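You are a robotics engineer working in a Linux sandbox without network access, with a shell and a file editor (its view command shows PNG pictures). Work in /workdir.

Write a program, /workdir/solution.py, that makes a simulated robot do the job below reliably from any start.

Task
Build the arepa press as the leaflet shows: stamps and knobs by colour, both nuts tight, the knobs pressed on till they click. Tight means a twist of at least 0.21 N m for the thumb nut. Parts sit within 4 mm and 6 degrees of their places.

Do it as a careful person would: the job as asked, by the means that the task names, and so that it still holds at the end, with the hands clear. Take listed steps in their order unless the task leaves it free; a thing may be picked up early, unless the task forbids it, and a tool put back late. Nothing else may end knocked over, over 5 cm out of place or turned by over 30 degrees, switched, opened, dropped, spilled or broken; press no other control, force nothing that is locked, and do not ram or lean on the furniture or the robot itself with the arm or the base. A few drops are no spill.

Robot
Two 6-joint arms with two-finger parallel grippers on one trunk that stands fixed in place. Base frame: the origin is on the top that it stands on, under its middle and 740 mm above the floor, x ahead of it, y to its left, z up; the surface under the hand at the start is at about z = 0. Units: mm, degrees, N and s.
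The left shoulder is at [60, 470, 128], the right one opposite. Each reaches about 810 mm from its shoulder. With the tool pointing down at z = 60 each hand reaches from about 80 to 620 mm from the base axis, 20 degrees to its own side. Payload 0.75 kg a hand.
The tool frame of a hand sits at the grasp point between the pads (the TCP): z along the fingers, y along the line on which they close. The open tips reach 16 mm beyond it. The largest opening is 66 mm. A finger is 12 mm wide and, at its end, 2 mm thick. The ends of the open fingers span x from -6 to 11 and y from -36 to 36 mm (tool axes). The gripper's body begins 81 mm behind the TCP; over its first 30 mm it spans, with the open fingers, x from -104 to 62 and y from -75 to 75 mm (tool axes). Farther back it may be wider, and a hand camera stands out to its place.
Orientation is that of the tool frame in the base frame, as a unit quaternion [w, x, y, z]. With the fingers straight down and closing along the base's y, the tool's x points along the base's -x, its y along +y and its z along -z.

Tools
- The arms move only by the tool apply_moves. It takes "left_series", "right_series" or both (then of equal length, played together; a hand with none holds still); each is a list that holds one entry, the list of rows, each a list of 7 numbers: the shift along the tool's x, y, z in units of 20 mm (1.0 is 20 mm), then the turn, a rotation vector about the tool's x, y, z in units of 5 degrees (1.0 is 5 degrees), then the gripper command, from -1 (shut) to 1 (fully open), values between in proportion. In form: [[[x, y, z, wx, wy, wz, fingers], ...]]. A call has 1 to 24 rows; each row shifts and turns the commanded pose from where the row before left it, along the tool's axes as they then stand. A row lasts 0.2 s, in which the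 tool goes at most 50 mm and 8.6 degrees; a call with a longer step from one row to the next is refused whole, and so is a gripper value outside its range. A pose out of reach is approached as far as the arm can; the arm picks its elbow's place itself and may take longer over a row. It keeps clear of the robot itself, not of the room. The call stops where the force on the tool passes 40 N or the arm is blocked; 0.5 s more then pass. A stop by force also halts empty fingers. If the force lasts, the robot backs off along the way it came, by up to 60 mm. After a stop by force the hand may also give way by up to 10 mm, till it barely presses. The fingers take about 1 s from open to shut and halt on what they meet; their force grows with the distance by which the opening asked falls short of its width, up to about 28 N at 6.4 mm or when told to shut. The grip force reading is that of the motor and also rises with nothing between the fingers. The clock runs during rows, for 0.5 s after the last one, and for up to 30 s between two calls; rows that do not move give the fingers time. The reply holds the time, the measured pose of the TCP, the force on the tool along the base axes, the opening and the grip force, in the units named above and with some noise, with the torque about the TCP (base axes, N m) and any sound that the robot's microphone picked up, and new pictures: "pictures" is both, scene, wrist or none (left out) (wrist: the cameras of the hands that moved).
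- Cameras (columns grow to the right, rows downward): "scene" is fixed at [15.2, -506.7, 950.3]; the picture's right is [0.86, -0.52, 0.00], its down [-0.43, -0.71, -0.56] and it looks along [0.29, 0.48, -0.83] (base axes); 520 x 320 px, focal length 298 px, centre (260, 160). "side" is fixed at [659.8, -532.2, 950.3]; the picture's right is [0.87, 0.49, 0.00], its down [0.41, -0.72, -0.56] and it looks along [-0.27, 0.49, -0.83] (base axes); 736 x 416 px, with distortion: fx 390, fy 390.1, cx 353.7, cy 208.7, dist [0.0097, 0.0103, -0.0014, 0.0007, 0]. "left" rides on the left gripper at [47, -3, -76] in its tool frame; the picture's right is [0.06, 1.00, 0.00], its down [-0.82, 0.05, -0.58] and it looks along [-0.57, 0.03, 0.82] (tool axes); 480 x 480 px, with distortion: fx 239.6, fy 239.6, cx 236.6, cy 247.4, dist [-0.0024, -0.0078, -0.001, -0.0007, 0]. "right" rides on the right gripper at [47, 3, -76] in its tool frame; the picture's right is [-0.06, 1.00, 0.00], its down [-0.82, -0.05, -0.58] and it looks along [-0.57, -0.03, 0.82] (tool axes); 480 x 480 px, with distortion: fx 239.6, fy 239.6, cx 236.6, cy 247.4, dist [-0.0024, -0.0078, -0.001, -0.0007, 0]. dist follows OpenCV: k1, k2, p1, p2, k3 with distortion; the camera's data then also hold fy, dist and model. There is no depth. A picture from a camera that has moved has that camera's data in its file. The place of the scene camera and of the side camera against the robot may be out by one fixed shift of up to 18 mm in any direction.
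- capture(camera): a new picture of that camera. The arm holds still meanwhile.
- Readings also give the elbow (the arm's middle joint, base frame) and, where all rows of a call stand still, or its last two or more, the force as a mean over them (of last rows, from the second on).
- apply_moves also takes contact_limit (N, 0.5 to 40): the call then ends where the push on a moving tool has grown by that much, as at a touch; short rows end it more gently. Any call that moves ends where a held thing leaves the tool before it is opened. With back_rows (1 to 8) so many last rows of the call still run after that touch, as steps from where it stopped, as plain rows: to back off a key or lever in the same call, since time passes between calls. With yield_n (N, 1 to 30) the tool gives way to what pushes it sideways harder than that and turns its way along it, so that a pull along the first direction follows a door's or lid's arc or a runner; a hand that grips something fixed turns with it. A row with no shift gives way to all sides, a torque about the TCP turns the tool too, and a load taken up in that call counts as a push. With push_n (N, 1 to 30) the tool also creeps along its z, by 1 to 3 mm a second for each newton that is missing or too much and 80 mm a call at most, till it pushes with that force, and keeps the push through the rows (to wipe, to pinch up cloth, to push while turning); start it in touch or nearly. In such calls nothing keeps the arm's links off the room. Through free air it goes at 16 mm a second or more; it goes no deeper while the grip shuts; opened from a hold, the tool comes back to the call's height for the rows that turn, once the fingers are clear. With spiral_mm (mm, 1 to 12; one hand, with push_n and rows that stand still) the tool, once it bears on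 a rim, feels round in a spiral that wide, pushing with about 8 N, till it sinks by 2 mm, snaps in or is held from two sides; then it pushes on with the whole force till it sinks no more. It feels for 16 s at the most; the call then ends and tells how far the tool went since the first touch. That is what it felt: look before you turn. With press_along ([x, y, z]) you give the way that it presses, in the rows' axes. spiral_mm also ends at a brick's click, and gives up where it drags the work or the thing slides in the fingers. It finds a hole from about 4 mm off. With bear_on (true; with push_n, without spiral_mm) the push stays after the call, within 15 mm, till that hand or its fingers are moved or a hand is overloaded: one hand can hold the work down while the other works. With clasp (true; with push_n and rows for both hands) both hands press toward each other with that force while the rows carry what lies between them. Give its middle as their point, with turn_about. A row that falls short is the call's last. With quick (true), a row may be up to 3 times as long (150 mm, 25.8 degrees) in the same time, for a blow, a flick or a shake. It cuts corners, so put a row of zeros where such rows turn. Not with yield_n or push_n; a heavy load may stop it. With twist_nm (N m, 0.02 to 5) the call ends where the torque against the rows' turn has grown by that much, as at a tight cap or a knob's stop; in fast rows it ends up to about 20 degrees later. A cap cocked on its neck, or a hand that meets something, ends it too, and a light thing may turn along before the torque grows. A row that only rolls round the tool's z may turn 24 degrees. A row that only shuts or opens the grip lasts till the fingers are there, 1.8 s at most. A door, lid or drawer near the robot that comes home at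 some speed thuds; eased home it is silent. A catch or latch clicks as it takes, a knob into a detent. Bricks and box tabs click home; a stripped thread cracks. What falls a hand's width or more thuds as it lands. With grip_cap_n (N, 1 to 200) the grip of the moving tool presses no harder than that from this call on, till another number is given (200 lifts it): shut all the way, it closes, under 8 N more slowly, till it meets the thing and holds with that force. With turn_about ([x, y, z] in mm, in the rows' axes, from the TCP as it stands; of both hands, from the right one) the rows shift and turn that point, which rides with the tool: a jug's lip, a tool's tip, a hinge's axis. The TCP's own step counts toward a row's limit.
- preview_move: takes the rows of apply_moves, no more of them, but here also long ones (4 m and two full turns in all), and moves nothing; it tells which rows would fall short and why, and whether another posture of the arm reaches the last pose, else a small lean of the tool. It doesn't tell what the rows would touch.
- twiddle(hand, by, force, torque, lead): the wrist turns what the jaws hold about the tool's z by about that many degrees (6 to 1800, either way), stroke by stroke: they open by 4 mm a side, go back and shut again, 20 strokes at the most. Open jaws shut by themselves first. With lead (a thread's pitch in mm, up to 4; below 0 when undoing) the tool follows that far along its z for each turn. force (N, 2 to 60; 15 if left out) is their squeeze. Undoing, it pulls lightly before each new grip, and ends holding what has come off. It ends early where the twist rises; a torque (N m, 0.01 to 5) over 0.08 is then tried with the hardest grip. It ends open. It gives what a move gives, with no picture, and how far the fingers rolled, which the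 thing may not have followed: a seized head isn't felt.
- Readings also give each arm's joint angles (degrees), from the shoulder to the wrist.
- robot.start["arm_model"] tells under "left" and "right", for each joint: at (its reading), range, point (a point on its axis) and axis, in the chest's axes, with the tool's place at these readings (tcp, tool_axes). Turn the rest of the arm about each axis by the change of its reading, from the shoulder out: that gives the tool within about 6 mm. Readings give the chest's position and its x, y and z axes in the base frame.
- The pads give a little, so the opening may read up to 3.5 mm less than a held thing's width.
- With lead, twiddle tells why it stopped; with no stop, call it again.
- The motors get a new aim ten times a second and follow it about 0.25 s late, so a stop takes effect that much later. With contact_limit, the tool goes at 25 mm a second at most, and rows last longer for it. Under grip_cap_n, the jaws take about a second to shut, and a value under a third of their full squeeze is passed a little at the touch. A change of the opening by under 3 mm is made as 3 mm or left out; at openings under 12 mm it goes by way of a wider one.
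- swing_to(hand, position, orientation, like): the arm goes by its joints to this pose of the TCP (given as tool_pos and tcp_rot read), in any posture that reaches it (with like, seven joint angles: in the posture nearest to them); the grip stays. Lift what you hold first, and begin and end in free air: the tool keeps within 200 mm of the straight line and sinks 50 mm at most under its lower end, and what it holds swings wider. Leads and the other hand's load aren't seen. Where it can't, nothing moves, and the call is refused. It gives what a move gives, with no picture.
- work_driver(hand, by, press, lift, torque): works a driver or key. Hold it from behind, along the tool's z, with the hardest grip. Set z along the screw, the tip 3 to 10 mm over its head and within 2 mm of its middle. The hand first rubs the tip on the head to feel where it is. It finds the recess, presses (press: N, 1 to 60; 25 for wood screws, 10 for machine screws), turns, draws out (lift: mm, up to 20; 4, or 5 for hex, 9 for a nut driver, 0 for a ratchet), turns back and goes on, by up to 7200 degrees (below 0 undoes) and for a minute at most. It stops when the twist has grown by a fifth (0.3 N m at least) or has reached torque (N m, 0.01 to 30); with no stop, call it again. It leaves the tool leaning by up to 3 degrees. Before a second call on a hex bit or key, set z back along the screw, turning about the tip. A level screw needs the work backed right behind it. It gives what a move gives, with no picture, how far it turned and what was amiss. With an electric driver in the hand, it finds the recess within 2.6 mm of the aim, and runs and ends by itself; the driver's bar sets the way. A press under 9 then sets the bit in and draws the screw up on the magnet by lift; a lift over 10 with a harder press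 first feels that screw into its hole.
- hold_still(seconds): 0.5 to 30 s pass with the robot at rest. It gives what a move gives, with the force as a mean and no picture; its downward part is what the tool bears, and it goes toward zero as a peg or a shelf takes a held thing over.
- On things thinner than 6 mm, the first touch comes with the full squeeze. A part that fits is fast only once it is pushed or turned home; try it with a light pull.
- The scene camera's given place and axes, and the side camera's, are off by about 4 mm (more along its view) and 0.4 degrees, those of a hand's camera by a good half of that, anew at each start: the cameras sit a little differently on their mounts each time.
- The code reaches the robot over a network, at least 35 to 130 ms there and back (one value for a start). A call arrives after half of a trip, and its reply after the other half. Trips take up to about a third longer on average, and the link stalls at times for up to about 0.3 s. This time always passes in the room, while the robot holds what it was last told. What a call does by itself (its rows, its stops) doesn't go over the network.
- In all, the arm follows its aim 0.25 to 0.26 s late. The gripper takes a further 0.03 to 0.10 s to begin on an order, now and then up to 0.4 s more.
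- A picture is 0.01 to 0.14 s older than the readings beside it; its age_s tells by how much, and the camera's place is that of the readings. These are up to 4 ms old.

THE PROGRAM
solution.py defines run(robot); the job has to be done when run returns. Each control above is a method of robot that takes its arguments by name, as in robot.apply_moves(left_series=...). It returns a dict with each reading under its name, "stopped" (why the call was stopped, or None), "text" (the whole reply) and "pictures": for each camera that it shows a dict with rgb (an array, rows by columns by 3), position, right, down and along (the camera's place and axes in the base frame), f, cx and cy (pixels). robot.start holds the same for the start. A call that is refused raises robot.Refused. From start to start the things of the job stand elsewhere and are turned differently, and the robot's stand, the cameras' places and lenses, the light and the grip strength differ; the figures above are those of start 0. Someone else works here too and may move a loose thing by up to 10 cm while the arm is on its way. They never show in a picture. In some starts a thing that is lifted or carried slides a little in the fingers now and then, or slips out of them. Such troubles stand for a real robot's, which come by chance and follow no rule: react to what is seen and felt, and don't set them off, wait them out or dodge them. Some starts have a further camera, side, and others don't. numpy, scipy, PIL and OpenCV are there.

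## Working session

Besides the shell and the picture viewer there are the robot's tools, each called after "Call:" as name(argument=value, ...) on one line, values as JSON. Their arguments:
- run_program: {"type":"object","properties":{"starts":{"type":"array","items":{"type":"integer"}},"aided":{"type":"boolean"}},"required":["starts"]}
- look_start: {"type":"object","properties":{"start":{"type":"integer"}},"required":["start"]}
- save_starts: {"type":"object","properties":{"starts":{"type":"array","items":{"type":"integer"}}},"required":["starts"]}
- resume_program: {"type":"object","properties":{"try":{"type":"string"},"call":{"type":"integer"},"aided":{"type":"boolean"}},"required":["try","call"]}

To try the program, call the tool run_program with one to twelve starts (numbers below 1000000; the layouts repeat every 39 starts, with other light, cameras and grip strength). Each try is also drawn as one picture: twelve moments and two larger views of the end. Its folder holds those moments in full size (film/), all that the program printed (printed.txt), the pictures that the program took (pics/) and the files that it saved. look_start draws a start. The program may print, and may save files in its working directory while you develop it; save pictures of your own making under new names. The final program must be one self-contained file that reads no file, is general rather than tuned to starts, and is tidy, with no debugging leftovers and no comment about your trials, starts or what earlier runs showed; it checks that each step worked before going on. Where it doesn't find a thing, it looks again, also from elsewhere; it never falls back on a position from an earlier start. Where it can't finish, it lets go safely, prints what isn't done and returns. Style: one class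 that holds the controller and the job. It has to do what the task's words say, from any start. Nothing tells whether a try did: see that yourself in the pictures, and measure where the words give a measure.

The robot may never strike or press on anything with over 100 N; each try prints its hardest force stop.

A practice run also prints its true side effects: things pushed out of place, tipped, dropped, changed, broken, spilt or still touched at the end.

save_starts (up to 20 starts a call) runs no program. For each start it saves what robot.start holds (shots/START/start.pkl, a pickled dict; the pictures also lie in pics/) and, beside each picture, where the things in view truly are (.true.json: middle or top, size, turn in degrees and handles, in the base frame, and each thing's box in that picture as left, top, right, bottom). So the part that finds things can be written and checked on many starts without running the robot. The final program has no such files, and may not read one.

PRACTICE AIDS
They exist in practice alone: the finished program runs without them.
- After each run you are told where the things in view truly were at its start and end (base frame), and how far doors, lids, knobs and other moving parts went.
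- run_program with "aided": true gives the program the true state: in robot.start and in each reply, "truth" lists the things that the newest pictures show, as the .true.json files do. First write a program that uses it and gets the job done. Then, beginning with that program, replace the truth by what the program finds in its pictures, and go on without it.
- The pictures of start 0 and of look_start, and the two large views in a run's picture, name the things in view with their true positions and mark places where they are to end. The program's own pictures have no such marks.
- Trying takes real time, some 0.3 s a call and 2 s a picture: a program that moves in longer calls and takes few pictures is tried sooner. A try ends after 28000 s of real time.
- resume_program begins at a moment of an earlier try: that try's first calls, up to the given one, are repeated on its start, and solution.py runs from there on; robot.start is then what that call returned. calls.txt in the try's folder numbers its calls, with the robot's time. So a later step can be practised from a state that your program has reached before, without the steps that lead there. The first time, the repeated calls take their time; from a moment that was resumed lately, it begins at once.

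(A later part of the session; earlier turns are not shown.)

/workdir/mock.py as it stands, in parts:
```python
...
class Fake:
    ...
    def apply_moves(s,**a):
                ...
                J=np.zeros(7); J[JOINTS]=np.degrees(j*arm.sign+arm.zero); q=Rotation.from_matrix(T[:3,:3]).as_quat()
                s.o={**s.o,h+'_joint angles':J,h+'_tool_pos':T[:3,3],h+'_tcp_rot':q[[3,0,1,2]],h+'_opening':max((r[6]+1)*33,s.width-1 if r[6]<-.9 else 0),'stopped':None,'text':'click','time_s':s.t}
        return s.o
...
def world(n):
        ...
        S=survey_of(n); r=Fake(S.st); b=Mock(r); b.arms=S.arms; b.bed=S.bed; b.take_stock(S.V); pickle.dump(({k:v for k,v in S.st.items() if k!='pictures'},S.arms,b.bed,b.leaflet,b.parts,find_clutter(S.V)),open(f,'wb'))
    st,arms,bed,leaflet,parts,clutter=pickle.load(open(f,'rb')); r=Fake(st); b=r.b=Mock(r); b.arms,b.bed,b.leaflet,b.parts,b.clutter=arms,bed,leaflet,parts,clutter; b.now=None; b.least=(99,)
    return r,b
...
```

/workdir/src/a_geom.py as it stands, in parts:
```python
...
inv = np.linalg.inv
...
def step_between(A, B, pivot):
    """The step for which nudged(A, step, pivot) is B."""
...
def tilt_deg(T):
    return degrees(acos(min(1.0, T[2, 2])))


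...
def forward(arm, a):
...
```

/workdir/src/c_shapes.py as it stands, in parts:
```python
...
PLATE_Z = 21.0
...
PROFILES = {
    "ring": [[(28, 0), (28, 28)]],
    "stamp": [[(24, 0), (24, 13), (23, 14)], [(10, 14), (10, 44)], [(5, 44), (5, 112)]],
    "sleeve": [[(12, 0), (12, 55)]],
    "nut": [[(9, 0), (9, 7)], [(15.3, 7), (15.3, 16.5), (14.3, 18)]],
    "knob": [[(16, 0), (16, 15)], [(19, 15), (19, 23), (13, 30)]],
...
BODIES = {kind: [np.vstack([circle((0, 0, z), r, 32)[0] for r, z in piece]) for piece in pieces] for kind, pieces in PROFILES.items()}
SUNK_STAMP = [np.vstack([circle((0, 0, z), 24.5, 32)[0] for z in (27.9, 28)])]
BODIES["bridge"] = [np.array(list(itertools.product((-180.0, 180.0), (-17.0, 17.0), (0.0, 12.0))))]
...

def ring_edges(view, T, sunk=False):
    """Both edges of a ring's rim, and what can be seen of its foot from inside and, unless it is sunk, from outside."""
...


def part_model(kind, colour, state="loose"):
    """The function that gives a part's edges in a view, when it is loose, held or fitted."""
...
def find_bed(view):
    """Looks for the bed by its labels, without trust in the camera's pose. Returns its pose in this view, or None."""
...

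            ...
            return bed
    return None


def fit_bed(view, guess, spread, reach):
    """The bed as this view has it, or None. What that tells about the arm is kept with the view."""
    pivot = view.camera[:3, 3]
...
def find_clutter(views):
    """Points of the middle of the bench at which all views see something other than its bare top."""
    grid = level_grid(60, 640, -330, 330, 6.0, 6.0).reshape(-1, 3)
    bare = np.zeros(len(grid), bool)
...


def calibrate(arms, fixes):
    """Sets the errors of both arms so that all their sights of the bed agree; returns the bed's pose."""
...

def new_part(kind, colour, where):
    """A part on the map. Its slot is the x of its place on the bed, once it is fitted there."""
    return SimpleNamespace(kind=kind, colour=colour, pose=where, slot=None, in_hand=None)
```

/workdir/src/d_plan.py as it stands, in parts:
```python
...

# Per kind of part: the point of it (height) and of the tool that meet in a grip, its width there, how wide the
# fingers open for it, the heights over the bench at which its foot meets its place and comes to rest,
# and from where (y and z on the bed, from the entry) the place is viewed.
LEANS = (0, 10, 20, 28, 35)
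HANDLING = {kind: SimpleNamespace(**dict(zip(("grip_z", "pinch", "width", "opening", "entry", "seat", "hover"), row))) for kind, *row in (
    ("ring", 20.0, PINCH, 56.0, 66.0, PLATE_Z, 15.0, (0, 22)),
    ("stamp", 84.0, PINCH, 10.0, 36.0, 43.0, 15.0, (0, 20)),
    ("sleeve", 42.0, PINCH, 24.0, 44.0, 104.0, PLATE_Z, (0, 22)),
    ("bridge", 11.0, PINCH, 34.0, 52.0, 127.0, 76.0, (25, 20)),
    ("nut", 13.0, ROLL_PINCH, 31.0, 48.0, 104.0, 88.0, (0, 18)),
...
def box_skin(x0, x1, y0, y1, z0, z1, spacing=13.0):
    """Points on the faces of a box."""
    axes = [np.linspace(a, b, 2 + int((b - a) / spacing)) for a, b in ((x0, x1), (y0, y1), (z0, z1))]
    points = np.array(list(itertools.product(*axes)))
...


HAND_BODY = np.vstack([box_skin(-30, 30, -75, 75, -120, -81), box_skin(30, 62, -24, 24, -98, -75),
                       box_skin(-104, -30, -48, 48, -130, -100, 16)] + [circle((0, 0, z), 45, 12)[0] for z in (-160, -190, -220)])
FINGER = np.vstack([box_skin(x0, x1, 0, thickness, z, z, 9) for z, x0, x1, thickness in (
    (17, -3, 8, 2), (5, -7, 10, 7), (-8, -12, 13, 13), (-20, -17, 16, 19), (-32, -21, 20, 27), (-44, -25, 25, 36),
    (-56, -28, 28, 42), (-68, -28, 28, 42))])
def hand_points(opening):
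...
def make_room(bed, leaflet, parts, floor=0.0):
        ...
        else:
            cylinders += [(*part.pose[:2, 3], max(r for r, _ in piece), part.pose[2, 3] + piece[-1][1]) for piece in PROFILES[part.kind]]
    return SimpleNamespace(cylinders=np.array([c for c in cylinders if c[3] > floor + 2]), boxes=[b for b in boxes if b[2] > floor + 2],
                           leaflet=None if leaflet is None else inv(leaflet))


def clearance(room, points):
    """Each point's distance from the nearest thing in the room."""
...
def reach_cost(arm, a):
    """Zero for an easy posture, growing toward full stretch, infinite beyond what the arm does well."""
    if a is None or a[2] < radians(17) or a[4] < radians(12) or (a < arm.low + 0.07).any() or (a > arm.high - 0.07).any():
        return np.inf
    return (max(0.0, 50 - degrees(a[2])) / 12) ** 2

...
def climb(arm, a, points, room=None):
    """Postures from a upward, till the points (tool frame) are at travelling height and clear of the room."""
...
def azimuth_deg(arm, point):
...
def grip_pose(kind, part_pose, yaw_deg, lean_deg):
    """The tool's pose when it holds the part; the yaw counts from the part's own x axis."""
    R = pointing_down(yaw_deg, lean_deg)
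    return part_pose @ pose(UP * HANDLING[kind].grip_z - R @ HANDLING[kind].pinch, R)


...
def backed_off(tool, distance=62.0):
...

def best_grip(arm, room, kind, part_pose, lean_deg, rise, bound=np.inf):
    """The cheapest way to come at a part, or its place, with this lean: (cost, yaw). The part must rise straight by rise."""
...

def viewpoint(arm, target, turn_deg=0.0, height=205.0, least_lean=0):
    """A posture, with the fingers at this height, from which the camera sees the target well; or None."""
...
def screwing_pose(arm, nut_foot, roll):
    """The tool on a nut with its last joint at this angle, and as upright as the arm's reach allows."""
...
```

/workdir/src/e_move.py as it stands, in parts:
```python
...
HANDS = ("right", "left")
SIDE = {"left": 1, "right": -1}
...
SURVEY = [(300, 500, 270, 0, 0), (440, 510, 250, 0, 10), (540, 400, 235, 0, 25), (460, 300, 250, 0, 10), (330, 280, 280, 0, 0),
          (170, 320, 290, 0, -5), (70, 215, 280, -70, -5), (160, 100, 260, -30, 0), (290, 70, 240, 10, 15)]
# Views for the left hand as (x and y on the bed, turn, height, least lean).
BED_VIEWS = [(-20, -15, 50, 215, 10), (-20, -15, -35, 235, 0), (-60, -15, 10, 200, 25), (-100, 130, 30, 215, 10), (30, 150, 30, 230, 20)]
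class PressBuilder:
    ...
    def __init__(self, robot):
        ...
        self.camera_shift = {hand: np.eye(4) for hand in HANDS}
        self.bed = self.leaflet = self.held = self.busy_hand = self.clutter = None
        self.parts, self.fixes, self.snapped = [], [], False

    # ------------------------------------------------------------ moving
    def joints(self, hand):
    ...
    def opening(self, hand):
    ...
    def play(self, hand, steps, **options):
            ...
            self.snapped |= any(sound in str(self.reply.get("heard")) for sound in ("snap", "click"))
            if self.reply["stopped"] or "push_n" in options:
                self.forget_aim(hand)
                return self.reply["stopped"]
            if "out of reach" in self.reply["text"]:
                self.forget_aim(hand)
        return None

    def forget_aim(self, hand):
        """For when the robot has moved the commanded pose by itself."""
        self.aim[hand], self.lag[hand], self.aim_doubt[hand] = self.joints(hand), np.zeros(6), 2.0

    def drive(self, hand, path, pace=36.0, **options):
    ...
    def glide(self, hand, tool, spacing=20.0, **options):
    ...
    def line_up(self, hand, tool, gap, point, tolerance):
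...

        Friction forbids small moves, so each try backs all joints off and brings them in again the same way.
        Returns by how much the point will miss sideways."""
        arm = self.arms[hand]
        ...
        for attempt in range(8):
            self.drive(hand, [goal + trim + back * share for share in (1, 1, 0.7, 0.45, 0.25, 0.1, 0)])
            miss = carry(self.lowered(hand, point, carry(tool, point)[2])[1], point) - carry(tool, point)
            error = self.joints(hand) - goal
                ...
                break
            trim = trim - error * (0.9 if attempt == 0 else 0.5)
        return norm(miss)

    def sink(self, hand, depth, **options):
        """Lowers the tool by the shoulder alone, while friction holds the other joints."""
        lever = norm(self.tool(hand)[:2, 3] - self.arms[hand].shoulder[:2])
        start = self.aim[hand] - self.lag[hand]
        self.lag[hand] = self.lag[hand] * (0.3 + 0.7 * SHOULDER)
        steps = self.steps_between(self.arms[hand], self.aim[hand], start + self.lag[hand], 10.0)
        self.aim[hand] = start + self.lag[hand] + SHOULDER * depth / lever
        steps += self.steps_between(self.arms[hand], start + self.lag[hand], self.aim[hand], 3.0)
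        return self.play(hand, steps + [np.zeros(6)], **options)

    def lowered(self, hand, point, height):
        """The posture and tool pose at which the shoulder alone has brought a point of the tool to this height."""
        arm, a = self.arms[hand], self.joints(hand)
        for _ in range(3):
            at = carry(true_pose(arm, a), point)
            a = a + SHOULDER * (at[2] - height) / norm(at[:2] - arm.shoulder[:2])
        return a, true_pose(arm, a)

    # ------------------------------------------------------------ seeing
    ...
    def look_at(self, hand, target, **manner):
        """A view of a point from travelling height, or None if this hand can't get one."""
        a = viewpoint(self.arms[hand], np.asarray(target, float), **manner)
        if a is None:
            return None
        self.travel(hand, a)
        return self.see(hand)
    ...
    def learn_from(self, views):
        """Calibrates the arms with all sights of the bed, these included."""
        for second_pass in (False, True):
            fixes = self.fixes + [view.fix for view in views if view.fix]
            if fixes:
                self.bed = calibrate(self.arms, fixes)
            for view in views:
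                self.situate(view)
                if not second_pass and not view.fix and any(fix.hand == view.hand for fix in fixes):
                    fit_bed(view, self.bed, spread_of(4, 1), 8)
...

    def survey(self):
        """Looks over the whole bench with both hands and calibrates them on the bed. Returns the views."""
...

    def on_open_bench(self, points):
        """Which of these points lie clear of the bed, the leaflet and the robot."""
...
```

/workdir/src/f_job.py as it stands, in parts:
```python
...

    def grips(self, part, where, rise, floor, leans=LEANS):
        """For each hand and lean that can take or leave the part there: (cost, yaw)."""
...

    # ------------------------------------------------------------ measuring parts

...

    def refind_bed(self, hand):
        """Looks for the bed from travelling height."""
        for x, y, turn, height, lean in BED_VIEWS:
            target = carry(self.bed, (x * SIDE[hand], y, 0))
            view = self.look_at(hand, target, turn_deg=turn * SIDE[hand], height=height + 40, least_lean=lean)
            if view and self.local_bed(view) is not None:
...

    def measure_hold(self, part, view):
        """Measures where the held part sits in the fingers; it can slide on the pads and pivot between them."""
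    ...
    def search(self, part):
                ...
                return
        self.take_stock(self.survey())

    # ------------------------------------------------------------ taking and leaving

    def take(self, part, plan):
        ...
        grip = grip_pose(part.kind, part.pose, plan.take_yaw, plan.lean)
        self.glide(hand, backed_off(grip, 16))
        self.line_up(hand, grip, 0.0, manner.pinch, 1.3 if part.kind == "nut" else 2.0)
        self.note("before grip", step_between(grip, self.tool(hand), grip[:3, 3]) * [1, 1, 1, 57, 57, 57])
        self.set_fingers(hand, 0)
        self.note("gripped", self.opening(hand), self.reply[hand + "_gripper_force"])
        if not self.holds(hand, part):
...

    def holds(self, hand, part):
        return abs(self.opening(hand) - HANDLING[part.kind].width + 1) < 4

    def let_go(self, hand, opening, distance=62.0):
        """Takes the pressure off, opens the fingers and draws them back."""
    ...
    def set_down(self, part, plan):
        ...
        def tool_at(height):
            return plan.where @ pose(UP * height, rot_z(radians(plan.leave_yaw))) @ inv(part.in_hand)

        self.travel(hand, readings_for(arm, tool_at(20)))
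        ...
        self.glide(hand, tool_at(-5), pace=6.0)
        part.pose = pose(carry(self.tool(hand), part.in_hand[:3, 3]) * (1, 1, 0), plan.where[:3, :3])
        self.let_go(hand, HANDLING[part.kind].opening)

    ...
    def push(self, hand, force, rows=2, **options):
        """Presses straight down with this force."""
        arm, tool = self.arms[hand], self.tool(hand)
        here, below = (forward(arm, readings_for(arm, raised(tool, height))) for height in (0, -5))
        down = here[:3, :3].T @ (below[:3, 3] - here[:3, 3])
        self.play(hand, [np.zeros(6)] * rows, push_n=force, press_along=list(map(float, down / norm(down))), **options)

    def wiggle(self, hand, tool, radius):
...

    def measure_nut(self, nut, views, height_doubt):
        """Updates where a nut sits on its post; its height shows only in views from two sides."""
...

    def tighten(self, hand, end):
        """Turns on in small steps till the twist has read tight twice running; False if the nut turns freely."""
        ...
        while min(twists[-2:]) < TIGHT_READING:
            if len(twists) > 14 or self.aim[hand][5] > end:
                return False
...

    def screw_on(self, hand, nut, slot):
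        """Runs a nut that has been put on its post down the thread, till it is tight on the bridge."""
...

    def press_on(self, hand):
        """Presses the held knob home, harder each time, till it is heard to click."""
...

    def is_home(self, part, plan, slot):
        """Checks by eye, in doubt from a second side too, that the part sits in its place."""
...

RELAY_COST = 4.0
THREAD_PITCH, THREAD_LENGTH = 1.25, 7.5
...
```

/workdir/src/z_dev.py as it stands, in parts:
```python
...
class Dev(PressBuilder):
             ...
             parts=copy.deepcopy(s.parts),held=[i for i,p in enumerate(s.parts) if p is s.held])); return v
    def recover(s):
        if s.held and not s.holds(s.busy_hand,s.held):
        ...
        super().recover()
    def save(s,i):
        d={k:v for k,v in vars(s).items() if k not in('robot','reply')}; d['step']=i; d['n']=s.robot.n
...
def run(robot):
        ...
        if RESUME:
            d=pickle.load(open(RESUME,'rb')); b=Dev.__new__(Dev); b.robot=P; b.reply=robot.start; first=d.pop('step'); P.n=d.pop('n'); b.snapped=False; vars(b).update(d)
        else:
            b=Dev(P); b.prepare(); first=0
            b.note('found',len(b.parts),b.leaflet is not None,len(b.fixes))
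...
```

```bash
cd /workdir && cp -r src tmp/src_018 && python - <<'E'
import re
def sub(fn, old, new, cnt=1):
    s=open(fn).read(); assert s.count(old)>=1,(fn,old[:60]); assert cnt==0 or s.count(old)==cnt,(fn,old[:60],s.count(old)); open(fn,'w').write(s.replace(old,new))
d='src/d_plan.py'
sub(d,'''LEANS = (0, 10, 20, 28, 35)
HANDLING''','HANDLING')
sub(d,'''
# Per kind of part:''','''# Angles (degrees) between the fingers and a part's axis: to fit it, to fetch it from afar, and to turn it over.
LEANS, FAR_LEANS, TURNING_LEANS = (0, 10, 20, 28, 35), (45, 55), range(-140, 141, 5)

# Per kind of part:''')
sub(d,'''box_skin(-104, -30, -48, 48, -130, -100, 16)]''','''box_skin(-104, -30, -48, 48, -130, -92, 16)]''')
sub(d,'''            cylinders += [(*part.pose[:2, 3], max(r for r, _ in piece), part.pose[2, 3] + piece[-1][1]) for piece in PROFILES[part.kind]]
''','''            for points in (carry(part.pose, body) for body in BODIES[part.kind]):
                middle = points[:, :2].mean(0)
                cylinders.append((*middle, norm(points[:, :2] - middle, axis=1).max(), points[:, 2].max()))
''')
sub(d,'''    if a is None or a[2] < radians(17) or a[4] < radians(12) or (a < arm.low + 0.07).any() or (a > arm.high - 0.07).any():
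        return np.inf
''','''    if a is None or a[2] < radians(17) or abs(a[3]) > radians(100) or a[4] < radians(12):
        return np.inf
    if (a < arm.low + 0.07).any() or (a > arm.high - 0.07).any():
        return np.inf
''')
sub(d,'''    R = pointing_down(yaw_deg, lean_deg)
    return part_pose @ pose(UP * HANDLING[kind].grip_z - R @ HANDLING[kind].pinch, R)
''','''    R, manner = pointing_down(yaw_deg, lean_deg), HANDLING[kind]
    height = min(manner.grip_z, 64.0) if abs(lean_deg) > max(LEANS) else manner.grip_z
    tool = part_pose @ pose(UP * height - R @ manner.pinch, R)
    return raised(tool, max(0.0, 1.0 - carry(tool, FINGER[:6] * (1, 0, 1))[:, 2].min()))
''')
s=open(d).read()
i=s.index('def best_grip'); j=s.index('def viewpoint')
s=s[:i]+'''def best_grip(arm, room, kind, part_pose, lean_deg, rise):
    """The cheapest way to come at a part, or its place, with this lean: (cost, yaw) or None. It must rise straight by rise."""
    ahead = azimuth_deg(arm, part_pose[:3, 3]) - degrees(heading(part_pose))
    across_only = kind == "bridge" or 20 < tilt_deg(part_pose) < 160
    options = []
    for yaw in (0.0, 180.0) if across_only else ahead + np.arange(-180, 180, 15):
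        tool = grip_pose(kind, part_pose, yaw, lean_deg)
        slant = degrees(acos(np.clip(-tool[2, 2], -1, 1)))
        a = readings_for(arm, tool) if slant < 57 else None
        if reach_cost(arm, a) < np.inf:
            stops = [a] + [readings_for(arm, T) for T in (raised(tool, rise / 2), raised(tool, rise), backed_off(tool, 30), backed_off(tool))]
            options.append((max(reach_cost(arm, stop) for stop in stops) + (degrees(a[5]) / 70) ** 2 + (slant / 22) ** 2, yaw, stops))
    best, points, fingers = (np.inf, None), hand_points(HANDLING[kind].opening), 2 * len(FINGER)
    for cost, yaw, stops in sorted(options, key=lambda option: option[0]):
        if cost >= best[0]:
            break
        stops += climb(arm, stops[2], points)[2::2] + climb(arm, stops[4], points)[2::2]
        hands = [carry(true_pose(arm, a), points) for a in stops]
        gaps = np.min([clearance(room, hand) for hand in hands], axis=0)
        gap = min(gaps[:fingers].min() + 4, gaps[fingers:].min(), hands[0][fingers:, 2].min())
        cost += np.inf if gap < 7 else (max(0.0, 20 - gap) / 5) ** 2
        if cost < best[0]:
            best = (cost, yaw)
    return None if best[1] is None else best


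'''+s[j:]
s=s.replace('    return None\n\n\n\ndef screwing','    return None\n\n\ndef screwing')
open(d,'w').write(s)

c='src/c_shapes.py'
sub(c,'''SUNK_STAMP =''','''# The tilts (degrees) at which a part that has fallen over comes to rest; the first is on its side.
FALLEN_TILTS = {"ring": (90,), "stamp": (101,), "sleeve": (90,), "nut": (90, 48, 180), "knob": (79, 180)}
SUNK_STAMP =''')
sub(c,'''def ring_edges(''','''def resting(kind, spot, yaw, tilt):
    """The pose of a part that rests over a spot at this tilt (degrees), with its top toward the yaw direction."""
    R = rot_z(yaw) @ rot_y(radians(tilt))
    body = np.vstack(BODIES[kind]) @ R.T
    return pose(spot - (*(body.min(0) + body.max(0))[:2] / 2, body[:, 2].min()), R)


def ring_edges(''')
E
python - <<'E'
import sys; sys.path.insert(0,'/workdir')
from dv import *
print(FINGER[:12])
E
```

```text
[[-3.   0.  17. ]
 [-3.   0.  17. ]
 [-3.   2.  17. ]
 [-3.   2.  17. ]
 [ 2.5  0.  17. ]
 [ 2.5  0.  17. ]
 [ 2.5  2.  17. ]
 [ 2.5  2.  17. ]
 [ 8.   0.  17. ]
 [ 8.   0.  17. ]
 [ 8.   2.  17. ]
 [ 8.   2.  17. ]]
```

```bash
cd /workdir && diff -rq src tmp/src_018; cat > ed.py <<'E'
def sub(fn, old, new, cnt=1):
    fn='/workdir/src/'+fn; s=open(fn).read(); assert s.count(old)>=1,(fn,old[:60]); assert cnt==0 or s.count(old)==cnt,(fn,old[:60],s.count(old)); open(fn,'w').write(s.replace(old,new))
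def between(fn, start, end, new):
    fn='/workdir/src/'+fn; s=open(fn).read(); i=s.index(start); j=s.index(end,i) if end else len(s); open(fn,'w').write(s[:i]+new+s[j:])
E
python - <<'E'
import sys; sys.path.insert(0,'/workdir')
from ed import *
sub('d_plan.py','''    axes = [np.linspace(a, b, 2 + int((b - a) / spacing)) for''','''    axes = [np.unique(np.linspace(a, b, 2 + int((b - a) / spacing))) for''')
sub('d_plan.py','''carry(tool, FINGER[:6] * (1, 0, 1))''','''carry(tool, FINGER * (1, 0, 1))''')
e='e_move.py'
sub(e,'''            if self.reply["stopped"] or "push_n" in options:
                self.forget_aim(hand)
                return self.reply["stopped"]
            if "out of reach" in self.reply["text"]:
                self.forget_aim(hand)
        return None

    def forget_aim(self, hand):
        """For when the robot has moved the commanded pose by itself."""
        self.aim[hand], self.lag[hand], self.aim_doubt[hand] = self.joints(hand), np.zeros(6), 2.0
''','''            if self.reply["stopped"] or "push_n" in options or "out of reach" in self.reply["text"]:
                self.aim[hand], self.lag[hand] = self.joints(hand), np.zeros(6)
                self.aim_doubt[hand] = 0.1 if "now the measured one" in self.reply["text"] else 2.0
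            if self.held and not self.holds(hand, self.held):
                raise RuntimeError(f"the {self.held.kind} slipped out of the fingers")
            if self.reply["stopped"]:
                return self.reply["stopped"]
        return None

    def holds(self, hand, part):
        return abs(self.opening(hand) - HANDLING[part.kind].width + 1) < 4 and "left the tool" not in str(self.reply["stopped"])
''')
sub(e,'''            self.drive(hand, [goal + trim + back * share for share in (1, 1, 0.7, 0.45, 0.25, 0.1, 0)])
''','''            if self.drive(hand, [goal + trim + back * share for share in (1, 1, 0.7, 0.45, 0.25, 0.1, 0)]):
                raise RuntimeError(f"the {hand} hand met something while it was lined up")
''')
sub(e,'''        Friction forbids small moves, so each try backs all joints off and brings them in again the same way.
        Returns by how much the point will miss sideways."""''','''        Friction forbids small moves, so each try backs all joints off and brings them in again the same way."""''')
sub(e,'''            trim = trim - error * (0.9 if attempt == 0 else 0.5)
        return norm(miss)
''','''            trim = trim - error * (0.9 if attempt == 0 else 0.5)

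    def close_in(self, hand, tool, point):
        """Brings the open fingers along their axis to a pose; False if they meet something on the way.

        Where a point of the tool ends off its mark, they draw back and come again, aiming past the miss."""
        aim = tool
        for distance, tolerance in ((22.0, 2.5), (0.0, 2.0)):
            for attempt in range(3):
                if attempt:
                    self.glide(hand, backed_off(aim, distance + 20))
                stopped = self.glide(hand, backed_off(aim, distance), 7.0)
                miss = carry(self.tool(hand), point) - carry(backed_off(tool, distance), point)
                self.note("close_in", distance, attempt, miss @ tool[:3, :3])
                if stopped or (distance == 0 and norm(miss) > 8):
                    return False
                if norm(miss) < tolerance:
                    break
                aim = pose(-0.8 * miss) @ aim
        return True
''')
sub(e,'''        """A view of a point from travelling height, or None if this hand can't get one."""
        a = viewpoint(self.arms[hand], np.asarray(target, float), **manner)
        if a is None:
            return None
''','''        """A view of a point from above, or None if this hand can't get one."""
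        a = viewpoint(self.arms[hand], np.asarray(target, float), **manner)
        if a is None or clearance(self.room(), carry(true_pose(self.arms[hand], a), hand_points(66.0))).min() < 15:
            return None
''')
f='f_job.py'
between(f,'    def grips(','    # ------------------------------------------------------------ measuring','''    def grips(self, part, where, ways, rise=15.0, floor=0.0):
        """Of the given (hand, lean) pairs, those that can take or leave the part there, each with its (cost, yaw)."""
        room = self.room(part, floor)
        options = {(hand, lean): best_grip(self.arms[hand], room, part.kind, where, lean, rise) for hand, lean in ways}
        return {way: option for way, option in options.items() if option}

    @staticmethod
    def pair(takes, leaves, where, final=False):
        plans = [SimpleNamespace(cost=takes[way][0] + leaves[way][0], hand=way[0], lean=way[1], take_yaw=takes[way][1],
                                 leave_yaw=leaves[way][1], where=where, final=final) for way in takes if way in leaves]
        return cheapest(plans)

    def plan(self, part, slot):
        """How to carry a part toward its place: straight there, or first to a spot from which that goes better. None if there is no way."""
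        manner, place = HANDLING[part.kind], self.place_of(part.kind, slot)
        leaves = self.grips(part, place, itertools.product(HANDS, LEANS), manner.entry - manner.seat + manner.hover[1], max(manner.seat, PLATE_Z))
        if part.kind == "nut":
            leaves = {way: leaves[way] for way in leaves if screwing_pose(self.arms[way[0]], place[:3, 3], 0.0) is not None}
        if not leaves:
            raise RuntimeError(f"the place of the {part.kind} is out of reach")
        taker = min(leaves, key=leaves.get)[0]
        if has_fallen(part):
            return self.plan_turning(part, taker)
        takes = self.grips(part, part.pose, itertools.product(HANDS, LEANS + FAR_LEANS), floor=part.pose[2, 3] * (part.kind != "bridge"))
        best = self.pair(takes, leaves, place, True)
        if takes and (best is None or best.cost > RELAY_COST):
            for spot in map(pose, self.relay_spots(part, min(takes, key=takes.get)[0], taker)):
                at_spot = self.grips(part, spot, {**takes, **leaves})
                first, second = self.pair(takes, at_spot, spot), self.pair(at_spot, leaves, place)
                if first and second:
                    first.cost += second.cost + RELAY_COST
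                    best = cheapest([best, first])
        return best

    def plan_turning(self, part, taker):
        """How to stand a fallen part up; or else to lay it on its side, across the arm, from where that can be done."""
        takes = self.grips(part, part.pose, itertools.product(HANDS, TURNING_LEANS))
        for tilt in (0, FALLEN_TILTS[part.kind][0]):
            plans = []
            for hand in {way[0] for way in takes}:
                for spot in self.relay_spots(part, hand, taker, tilt):
                    for turn in (0,) if tilt == 0 else (-110, 110):
                        where = resting(part.kind, spot, radians(azimuth_deg(self.arms[hand], spot) + turn), tilt)
                        plans.append(self.pair(takes, self.grips(part, where, [way for way in takes if way[0] == hand]), where))
            if any(plans):
                return cheapest(plans)
        return None

    def relay_spots(self, part, giver, taker, tilt=0):
        """A few bare spots, well apart, that both hands reach easily and that have room for the part at this tilt."""
        if part.kind == "bridge":
            return []
        spots = level_grid(110, 600, -400, 410, 0.0, 14.0).reshape(-1, 3)
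        radius = norm(carry(resting(part.kind, np.zeros(3), 0.0, tilt), np.vstack(BODIES[part.kind]))[:, :2], axis=1).max()
        gaps = np.minimum(clearance(self.room(part), spots), [norm(self.clutter[:, :2] - spot[:2], axis=1).min() + 10 for spot in spots])
        far = np.max([norm(spots[:, :2] - self.arms[hand].shoulder[:2], axis=1) for hand in (giver, taker)], axis=0)
        costs = np.maximum(far, 470) + 1.5 * np.maximum(radius + 60 - gaps, 0) + np.maximum(abs(spots[:, 1]) - 280, 0)
        chosen = []
        for index in np.argsort(costs):
            if len(chosen) < 4 and gaps[index] > radius + 20 and all(norm(spots[index] - other) > 60 for other in chosen):
                chosen.append(spots[index])
        return chosen

''')
sub('d_plan.py','''def viewpoint(''','''def cheapest(plans):
    return min(filter(None, plans), key=lambda plan: plan.cost, default=None)


def viewpoint(''')
sub('c_shapes.py','''def new_part(''','''def has_fallen(part):
    return part.kind != "bridge" and tilt_deg(part.pose) > 20


def new_part(''')
sub('a_geom.py','degrees(acos(min(1.0, T[2, 2])))','degrees(acos(np.clip(T[2, 2], -1, 1)))')
sub(f,'''        self.glide(hand, backed_off(grip, 16))
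        self.line_up(hand, grip, 0.0, manner.pinch, 1.3 if part.kind == "nut" else 2.0)
        self.note("before grip", step_between(grip, self.tool(hand), grip[:3, 3]) * [1, 1, 1, 57, 57, 57])
        self.set_fingers(hand, 0)
''','''        if self.close_in(hand, grip, manner.pinch):
            self.set_fingers(hand, 0)
''')
sub(f,'''    def holds(self, hand, part):
        return abs(self.opening(hand) - HANDLING[part.kind].width + 1) < 4

''','')
sub(f,'''            return plan.where @ pose(UP * height, rot_z(radians(plan.leave_yaw))) @ inv(part.in_hand)
''','''            return raised(plan.where, height) @ pose(R=rot_z(radians(plan.leave_yaw))) @ inv(part.in_hand)
''')
sub(f,'''        part.pose = pose(carry(self.tool(hand), part.in_hand[:3, 3]) * (1, 1, 0), plan.where[:3, :3])
''','''        part.pose = pose((*carry(self.tool(hand), part.in_hand[:3, 3])[:2], plan.where[2, 3]), plan.where[:3, :3])
''')
sub(f,'''        """Presses straight down with this force."""
        arm, tool = self.arms[hand], self.tool(hand)
        here, below = (forward(arm, readings_for(arm, raised(tool, height))) for height in (0, -5))
        down = here[:3, :3].T @ (below[:3, 3] - here[:3, 3])
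        self.play(hand, [np.zeros(6)] * rows, push_n=force, press_along=list(map(float, down / norm(down))), **options)
''','''        """Presses straight down with this force. A stop at the least further touch then takes the push off again."""
        arm, tool = self.arms[hand], self.tool(hand)
        here, below = (forward(arm, readings_for(arm, raised(tool, height))) for height in (0, -5))
        down = here[:3, :3].T @ (below[:3, 3] - here[:3, 3])
        down /= norm(down)
        self.play(hand, [np.zeros(6)] * rows, push_n=force, press_along=list(map(float, down)), **options)
        if "now the measured one" not in self.reply["text"]:
            self.play(hand, [np.r_[down, 0, 0, 0]] * 8, contact_limit=0.5)
''')
E
grep -h "spiral\|pressed" -B1 runs/018_start{13,14,19,20}/notes.txt | grep '!!' | sed 's/  */ /g; s/^ !! [0-9]* //' | sed 's/[0-9.-]\+/N/g' | sort | uniq -c | sort -rn | cut -c1-330 | head
```

```text
Files src/c_shapes.py and tmp/src_018/c_shapes.py differ
Files src/d_plan.py and tmp/src_018/d_plan.py differ
     21 apply_moves the left tool went since the first touch: [N, N, N]
      7 apply_moves heard: snap
      5 apply_moves the right tool went since the first touch: [N, N, N]
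      2 apply_moves the right tool went since the first touch: [N, N, N] stopped in row N (right hand): it sank and bears again, or is held from two sides; the commanded pose is now the measured one
      1 apply_moves the right tool went since the first touch: [N, N, N] heard: snap stopped in row N (right hand): it sank and bears again, or is held from two sides; the commanded pose is now the measured one
```

```bash
cd /workdir && python - <<'E'
import sys; sys.path.insert(0,'/workdir')
from ed import *
f='f_job.py'
sub('c_shapes.py','level_grid(60, 640, -330, 330, 6.0, 6.0)','level_grid(30, 680, -480, 480, 6.0, 6.0)')
between(f,'    def measure_nut(','    def tighten(','''    def measure_nut(self, nut, views):
        """Updates where a nut sits on its post; False if it isn't seen there. Its height shows only in views from two sides."""
        model, doubt = part_model("nut", None, "fitted"), 3.0 if len(views) > 1 else 0.5
        found = scan_pose(views, nut.pose, model, [(0, 6, 17), (1, 6, 17), (2, 2 * doubt, 9)], nut.pose[:3, 3])
        fit = fit_pose(views, nut.pose, model, spread_of((4, 4, doubt), 0.3), (2.5, 2, 1.5), start=found)
        self.note("nut", fit.count, fit.support, carry(inv(self.bed), fit.pose[:3, 3]))
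        if fit.count < 40 or fit.support < (0.25 if len(views) > 1 else 0.4):
            return False
        nut.pose = pose(fit.pose[:3, 3])
        return True

    def stroke(self, hand, nut, way):
        """Grips the nut afresh and turns it, on (way 1) or off (-1), as far as the wrist goes. True if it ends tight."""
        arm = self.arms[hand]
        end = way * (min(arm.high[5], -arm.low[5]) - radians(9))
        self.roll(hand, -end)
        if not self.measure_nut(nut, [self.see(hand)]):
            raise RuntimeError("the nut was lost from sight")
        grip = screwing_pose(arm, nut.pose[:3, 3], -end)
        mark = carry(grip, ROLL_PINCH)
        miss = carry(self.tool(hand), ROLL_PINCH) - mark
        self.note("stroke miss", miss)
        if norm(miss[:2]) > 1.3 or abs(miss[2]) > 2.0:
            self.glide(hand, raised(self.tool(hand), 17 - miss[2]))
            self.line_up(hand, grip, 17.0, ROLL_PINCH, 0.9)
            self.sink(hand, carry(self.tool(hand), ROLL_PINCH)[2] - mark[2])
            self.note("stroke lined", carry(self.tool(hand), ROLL_PINCH) - mark)
        self.set_fingers(hand, 0)
        tight, start = False, self.joints(hand)[5]
        if self.holds(hand, nut):
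            if way < 0:
                self.roll(hand, end, 12.0, -THREAD_PITCH)
            elif self.roll(hand, end, 9.0, THREAD_PITCH + 1, twist_nm=0.25):
                tight = self.tighten(hand, nut, end + radians(3))
        nut.pose = raised(nut.pose, (start - self.joints(hand)[5]) / (2 * pi) * THREAD_PITCH)
        self.note("stroke", degrees(self.joints(hand)[5] - start), self.opening(hand), tight)
        self.set_fingers(hand, HANDLING["nut"].opening - 4)
        return tight

''')
sub(f,'''    def tighten(self, hand, end):''','''    def tighten(self, hand, nut, end):''')
sub(f,'''            if len(twists) > 14 or self.aim[hand][5] > end:''','''            if len(twists) > 14 or self.aim[hand][5] > end or not self.holds(hand, nut):''')
between(f,'    def screw_on(','    def press_on(','''    def screw_on(self, hand, nut):
        """Runs a nut that has been put on its post down the thread, till it is tight on the bridge. False if it isn't on the post."""
        arm, seat = self.arms[hand], HANDLING["nut"].seat
        nut.pose = raised(self.place_of("nut", nut.slot), np.clip(nut.pose[2, 3] - seat, 0, THREAD_LENGTH))
        for roll, height in ((self.joints(hand)[5], 18), (0.0, 40), (2.0, 40), (-2.0, 40)):
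            self.glide(hand, backed_off(screwing_pose(arm, nut.pose[:3, 3], self.joints(hand)[5]), height))
            self.roll(hand, roll)
            if self.measure_nut(nut, [self.see(hand)]):
                break
        else:
            return False
        for _ in range(24):
            if self.stroke(hand, nut, 1):
                views = [self.see(hand)]
                self.roll(hand, self.aim[hand][5] - np.sign(self.aim[hand][5]) * radians(150))
                if self.measure_nut(nut, views + [self.see(hand)]) and nut.pose[2, 3] < seat + 3.5:
                    self.glide(hand, backed_off(self.tool(hand)))
                    return True
                while seat + 3.5 < nut.pose[2, 3] < seat + THREAD_LENGTH + 1:
                    self.stroke(hand, nut, -1)
                    nut.pose = raised(nut.pose, 0.1)
        raise RuntimeError("the nut would not screw on")

''')
E
sed -n '/def press_on/,$p' src/f_job.py | head -5; grep -h " home " runs/01[2-8]_*/notes.txt | wc -l; python - <<'E'
import re,glob,collections,numpy as np
R=collections.defaultdict(list)
for f in glob.glob('/workdir/runs/018_*/notes.txt'):
    kind=None
    for l in open(f):
        m=re.search(r'PLAN (\w+)',l)
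        if m: kind=m[1]
        m=re.search(r' home (\d+) ([\d.]+) \[(.*)\] ([\d.]+)',l)
        if m: R[kind].append([float(m[1]),float(m[2]),*map(float,m[3].split()),float(m[4])])
np.set_printoptions(suppress=True,precision=2)
for k,v in R.items(): v=np.array(v); print(k,len(v),v.min(0),v.max(0))
E
```

```text
    def press_on(self, hand):
        """Presses the held knob home, harder each time, till it is heard to click."""
        for force in (18, 25, 30, 30):
            if not self.snapped:
                self.push(hand, force, 8)
160
ring 39 [109.     0.6   -2.4   -1.7   -4.2    0.06] [236.     0.85   2.3    2.     1.8    7.77]
stamp 27 [66.    0.87 -1.1  -1.2  -1.6   0.08] [75.    0.95  2.5   1.8   7.2   1.29]
sleeve 12 [56.    0.82 -3.6  -0.2  -4.5   0.06] [82.    0.95  3.    3.8  -1.1   0.33]
bridge 6 [135.     0.71  -4.2   -0.5   -0.6    0.02] [138.     0.82   1.4    0.7    0.9    0.49]
nut 6 [78.    0.62 -1.7  -7.1   0.5   0.16] [84.    0.94  0.8   6.9   3.2   0.82]
knob 8 [71.    0.78 -0.5  -0.1  -1.1   0.27] [107.     1.     2.3    2.3    3.     0.57]
```

```bash
cd /workdir && python - <<'E'
import sys; sys.path.insert(0,'/workdir')
from ed import *
f='f_job.py'; e='e_move.py'
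sub(e,'''            if self.held and not self.holds(hand, self.held):
                raise RuntimeError(f"the {self.held.kind} slipped out of the fingers")
''','''            if self.held and ("left the tool" in self.reply["text"] or self.opening(hand) < 4):
                self.held.pose = self.tool(hand) @ self.held.in_hand
                self.lost, self.held = self.held, None
                raise RuntimeError(f"the {self.lost.kind} slipped out of the fingers")
''')
sub(e,'''    def holds(self, hand, part):
        return abs(self.opening(hand) - HANDLING[part.kind].width + 1) < 4 and "left the tool" not in str(self.reply["stopped"])
''','''    def holds(self, hand, part):
        return abs(self.opening(hand) - HANDLING[part.kind].width + 1) < 4
''')
sub(e,'''        self.bed = self.leaflet = self.held = self.busy_hand = self.clutter = None
        self.parts, self.fixes, self.snapped = [], [], False
''','''        self.bed = self.leaflet = self.clutter = self.busy_hand = self.held = self.lost = None
        self.parts, self.fixes, self.snapped, self.surveys = [], [], False, 0
''')
between(e,'    def survey(','    def on_open_bench(','''    def tour(self, hand):
        """Views of this hand's half of the bench; each survey takes them from somewhat different places."""
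        views, self.fingers[hand] = [], 1.0
        dx, dy, turn = SURVEY_SHIFTS[self.surveys % len(SURVEY_SHIFTS)]
        for x, y, z, yaw, lean in SURVEY:
            a = self.posture(hand, x + dx, y + dy, z, yaw + turn, lean)
            if a is not None:
                self.travel(hand, a)
                views.append(self.see(hand))
        return views

    def bed_views(self, hand, bed):
        """Yields views of the bed, and of what lies behind it, from several sides."""
        for x, y, turn, height, lean in BED_VIEWS:
            target = carry(bed, (x * SIDE[hand], y, 0)) * (1, 1, 0)
            view = self.look_at(hand, target, turn_deg=turn * SIDE[hand], height=height, least_lean=lean)
            if view:
                yield view

    def survey(self):
        """Looks over the whole bench with both hands and maps the loose parts anew. While the bed is bare, it calibrates the arms."""
        fitted, all_views = [part for part in self.parts if part.slot is not None], []
        if not fitted:
            self.fixes = []
        self.park("left")
        for hand in HANDS:
            views = self.tour(hand)
            if fitted:
                views += self.bed_views(hand, self.bed)
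            else:
                self.find_camera(hand, views)
                beds = [self.bed] + [bed for bed in map(find_bed, views) if bed is not None]
                for view in self.bed_views(hand, BED_AHEAD if beds[-1] is None else beds[-1]):
                    find_bed(view)
                    views.append(view)
                self.learn_from(views)
            all_views += views
        for view in all_views:
            self.situate(view)
        self.parts, self.surveys = fitted, self.surveys + 1
        self.take_stock(all_views)
        self.clutter = find_clutter(all_views)

''')
sub(e,'''        """Calibrates the arms with all sights of the bed, these included."""
''','''        """Calibrates the arms with all sights of the bed, these included."""
        if sum(view.fix is not None for view in views) < 2:
            self.surveys += 1
            raise RuntimeError("the bed was not found")
''')
sub(e,'''            if fixes:
                self.bed = calibrate(self.arms, fixes)
''','''            self.bed = calibrate(self.arms, fixes)
''')
sub(e,'''not view.fix and any(fix.hand == view.hand for fix in fixes):''','''not view.fix:''')
sub(e,'''# Views for the left hand''','''SURVEY_SHIFTS = [(0, 0, 0), (20, 45, 25), (-25, -30, -25)]  # x, y and yaw
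BED_AHEAD = pose((400, 0, 0), rot_z(-pi / 2))  # where to look for the bed if the tour has not shown it
# Views for the left hand''')
between(f,'    def refind_bed(','    def measure_hold(','''    def refind_bed(self, hand):
        if all(self.local_bed(view) is None for view in self.bed_views(hand, self.bed)):
            raise RuntimeError("the bed was not found")

''')
between(f,'    def is_home(','RELAY_COST = ','''    def is_home(self, hand, part):
        """Checks by eye, in doubt from a second side too, that the part sits in its place. None if it isn't seen there at all."""
        views = [self.see(hand)]
        for second_look in (False, True):
            part.pose = self.place_of(part.kind, part.slot)
            fit = self.measure_fitted(part, views)
            off = carry(inv(part.pose), fit.pose[:3, 3])
            self.note("home", fit.count, fit.support, off, tilt_deg(fit.pose))
            self.show(views[-1], part, self.bed, part.slot, fit.pose)
            aside, above = (3.2, 0.2 + 0.6 * second_look) if part.kind == "ring" else (5.0, 3.5 + 1.5 * second_look)
            if fit.support > 0.45 and norm(off[:2]) < aside and off[2] < above:
                return True
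            if not second_look:
                height = max(125.0, part.pose[2, 3] + 100)
                view = self.look_at(hand, part.pose[:3, 3], turn_deg=35.0 * SIDE[hand], height=height, least_lean=30)
                views += [view] if view else []
        part.pose = fit.pose
        return False if fit.support > 0.4 else None

    def choose(self, kind, colour, slot):
        """The loose part that is next for this place, and the plan to carry it; None if there is none that can be taken."""
        def order(part):
            return part.aim != slot, abs(carry(inv(self.bed), part.pose[:3, 3])[0] - 4 * slot)

        for part in sorted([part for part in self.stock(kind, colour) if part.slot is None], key=order):
            plan = self.plan(part, slot)
            if plan:
                part.aim = slot
                return part, plan
        return None

    def bring(self, kind, colour, slot):
        """Moves a part of this kind one stage on. Returns the part once it has been left in its place."""
        choice = self.choose(kind, colour, slot)
        if choice is None:
            self.survey()
            return None
        part, plan = choice
        self.note("PLAN", kind, colour, slot, part.pose[:3, 3], round(tilt_deg(part.pose)), plan.hand, plan.lean, round(plan.cost, 1), plan.final)
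        if not self.take(part, plan):
            return None
        if not plan.final:
            self.set_down(part, plan)
            return None
        self.snapped = False
        self.insert(part, plan, slot)
        if kind == "knob":
            self.press_on(plan.hand)
        part.slot, part.pose = slot, raised(self.place_of(kind, slot), THREAD_LENGTH * (kind == "nut"))
        self.let_go(plan.hand, HANDLING[kind].opening, 15.0 if kind == "nut" else 62.0)
        return part

    def finish(self, part):
        """Tightens a nut, or checks another part. If that fails, the part counts as loose again."""
        done = self.screw_on(self.busy_hand, part) if part.kind == "nut" else self.is_home(self.busy_hand, part)
        if not done:
            part.slot = None
        if done is None:
            self.search(part)
        return done

    def free_hand(self):
        """After a mishap: puts down what the busy hand still holds, and opens it."""
        hand, part = self.busy_hand, self.held
        if part:
            lean = degrees(atan2(part.in_hand[2, 0], -part.in_hand[2, 2]))
            places = [part.pose] * bool(self.on_open_bench(part.pose[:3, 3])) + [pose(spot) for spot in self.relay_spots(part, hand, hand)]
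            for where in places:
                for _, yaw in self.grips(part, where, [(hand, lean)]).values():
                    return self.set_down(part, SimpleNamespace(hand=hand, where=where, leave_yaw=yaw))
            raise RuntimeError(f"no place was found to put the {part.kind} down")
        if hand and self.fingers[hand] == -1:
            self.let_go(hand, self.opening(hand) + 14, 20.0)

    def fit_part(self, kind, colour, slot):
        for _ in range(ROUNDS):
            try:
                self.free_hand()
                if self.lost:
                    part, self.lost = self.lost, None
                    self.search(part)
                placed = [part for part in self.stock(kind, colour) if part.slot == slot]
                part = placed[0] if placed else self.bring(kind, colour, slot)
                if part and self.finish(part):
                    return
            except RuntimeError as trouble:
                self.note("TROUBLE", trouble)
        raise RuntimeError(f"the {kind} could not be fitted")

    def build(self):
        for step in STEPS:
            self.fit_part(*step)


ROUNDS = 10  # stages of carrying and fresh tries that one part may take
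''')
sub(f,'''till it is tight on the bridge. False if it isn't on the post."""''','''till it is tight on the bridge. None if it isn't seen there."""''')
sub(f,'''        else:
            return False
        for _ in range(24):''','''        else:
            return None
        for _ in range(24):''')
sub(f,'''        self.take_stock(self.survey())

    # ---''','''        self.survey()

    # ---''')
sub('c_shapes.py','slot=None, in_hand=None)','slot=None, aim=None, in_hand=None)')
sub('c_shapes.py','''Its slot is the x of its place on the bed, once it is fitted there."""''','''Its aim is the x of the place on the bed that it is meant for, and its slot the same once it is there."""''')
z='z_dev.py'
between(z,'    def recover(s):','    def save(','')
sub(z,'b=Dev(P); b.prepare(); first=0','b=Dev(P); b.survey(); first=0')
sub(z,"b.snapped=False; vars(b).update(d)","b.snapped=False; b.lost=None; b.surveys=1; vars(b).update(d)\n            for p in b.parts: p.aim=getattr(p,'aim',None)")
E
cat > tmp/dropexp.py <<'E'

def AFTER(b):
    import random
    global STEP
    rnd=random.Random(int(b.bed[0,3]*10)); seen={}
    todo=[p for p in b.parts if p.kind in('knob','nut','sleeve')]+[p for p in b.parts if p.kind=='stamp'][:2]+[p for p in b.parts if p.kind=='ring'][:1]
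    for k,part in enumerate(todo):
      STEP=100+k
      try:
        takes=b.grips(part,part.pose,itertools.product(HANDS,LEANS+FAR_LEANS))
        if not takes: b.note('no take',part.kind); continue
        hand,lean=min(takes,key=takes.get); plan=SimpleNamespace(hand=hand,lean=lean,take_yaw=takes[hand,lean][1])
        b.note('PLAN',part.kind,part.colour,part.pose[:3,3],hand,lean)
        if not b.take(part,plan): continue
        turn=rnd.choice([0,0,0,45,45,60]); T=b.tool(hand); P=T@part.in_hand
        goal=nudged(raised(T,90),np.r_[0,0,0,T[:3,1]*radians(turn if lean<15 else 0)],raised(P,90)[:3,3])
        if reach_cost(b.arms[hand],readings_for(b.arms[hand],goal))==np.inf: goal=raised(T,90); turn=0
        b.glide(hand,raised(T,90)); b.drive(hand,[readings_for(b.arms[hand],goal)])
        spot=(b.tool(hand)@part.in_hand)[:3,3]*(1,1,0); b.note('RELEASE',part.kind,part.colour,turn,tilt_deg(b.tool(hand)@part.in_hand),spot)
        b.held=None; b.set_fingers(hand,66)
      except RuntimeError as e:
        b.note('TROUBLE',e); b.held=None; spot=b.tool(hand)[:3,3]*(1,1,0); b.set_fingers(hand,66); b.note('RELEASE',part.kind,part.colour,-1,0,spot)
      part.pose=pose(spot)
      for t,l in ((0,0),(50,30),(-50,30)):
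          b.look_at(hand,spot,turn_deg=t,height=170.,least_lean=l)
      for t in b.robot.truth:
          if part.kind in t['name'] and (part.colour or '') in t['name'] and norm(t['centre'][:2]-spot[:2])<150: b.note('   FELL',t)
    b.save(60); STEP=200; b.survey()
E
./mk "LAST=0" "$(cat tmp/dropexp.py)" && sed -i 's/^    def measure_fitted(s,p,v).*/&\n    def screw_on(s,h,n): return True/' mock.py && sed -i "s/print(f'{a\[1\]\[:3\]}{a\[5\]\[0\]}{a\[6\]}:{a\[7\]}{\"\" if a\[8\] else \"R\"}'/print(f'{a[1][:3]}{a[6][0]}{a[7]}:{a[8]}{\"\" if a[9] else \"R\"}'/; s/b.now=None; b.least=(99,)/b.now=None; b.least=(99,); [setattr(p,'aim',None) for p in parts]/; s/'text':'click'/'text':'now the measured one' if 'push_n' in a else '','heard':'snap'/" mock.py && ls tmp/world* && timeout 500 python mock.py 0 1 2
```

```text
tmp/world0.pkl
tmp/world1.pkl
tmp/world10.pkl
tmp/world11.pkl
tmp/world2.pkl
tmp/world3.pkl
tmp/world4.pkl
tmp/world5.pkl
tmp/world6.pkl
tmp/world7.pkl
tmp/world8.pkl
tmp/world9.pkl

0 (17): rinl0:1.6 gap (0, 15) rinl0:0.3 gap (0, 34) rinr10:0.4 gap (0, 55) rinr0:1.1 gap (0, 74) star0:4.4R stal0:0.4 stal10:0.4 star10:1.4 stal0:4.6R star0:0.2 slel20:3.1 sler20:1.8 bril20:2.4 nutl35:6.8 nutr20:1.9 knol10:0.4 knor0:4.7R knol10:0.7 knol28:3.2 knor10:0.4 | calls 367 sim 674 cpu 26

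1 (17): rinl10:2.8 gap (0, 15) rinl10:0.7 gap (0, 35) rinr20:1.7 gap (0, 55) rinr0:1.5 gap (0, 74) star0:4.4R stal10:0.4 stal20:1.7 star10:0.8 stal0:4.1R star0:0.1 slel10:0.5 slel28:7.9R sler0:0.3 brir20:3.5 nutl10:1.7 nutr28:7.1 knol20:1.8 knor28:3.7 knol0:5.7R knor20:1.7 knor10:0.4 | calls 382 sim 705 cpu 28

2 (17): rinr28:4.3 gap (0, 16) rinr10:0.4 gap (0, 35) rinr0:0.4 gap (0, 54) rinr0:1.1 gap (0, 72) star28:3.2 stal0:4.5R star10:0.5 star0:0.0 stal0:4.1R star0:0.1 slel10:1.5 sler0:0.3 brir0:1.3 nutr10:5.8R nutl10:0.5 nutr10:0.4 knol20:2.8 knor10:1.4 knol10:4.6R knor0:0.2 knor0:0.6 | calls 381 sim 707 cpu 30
```

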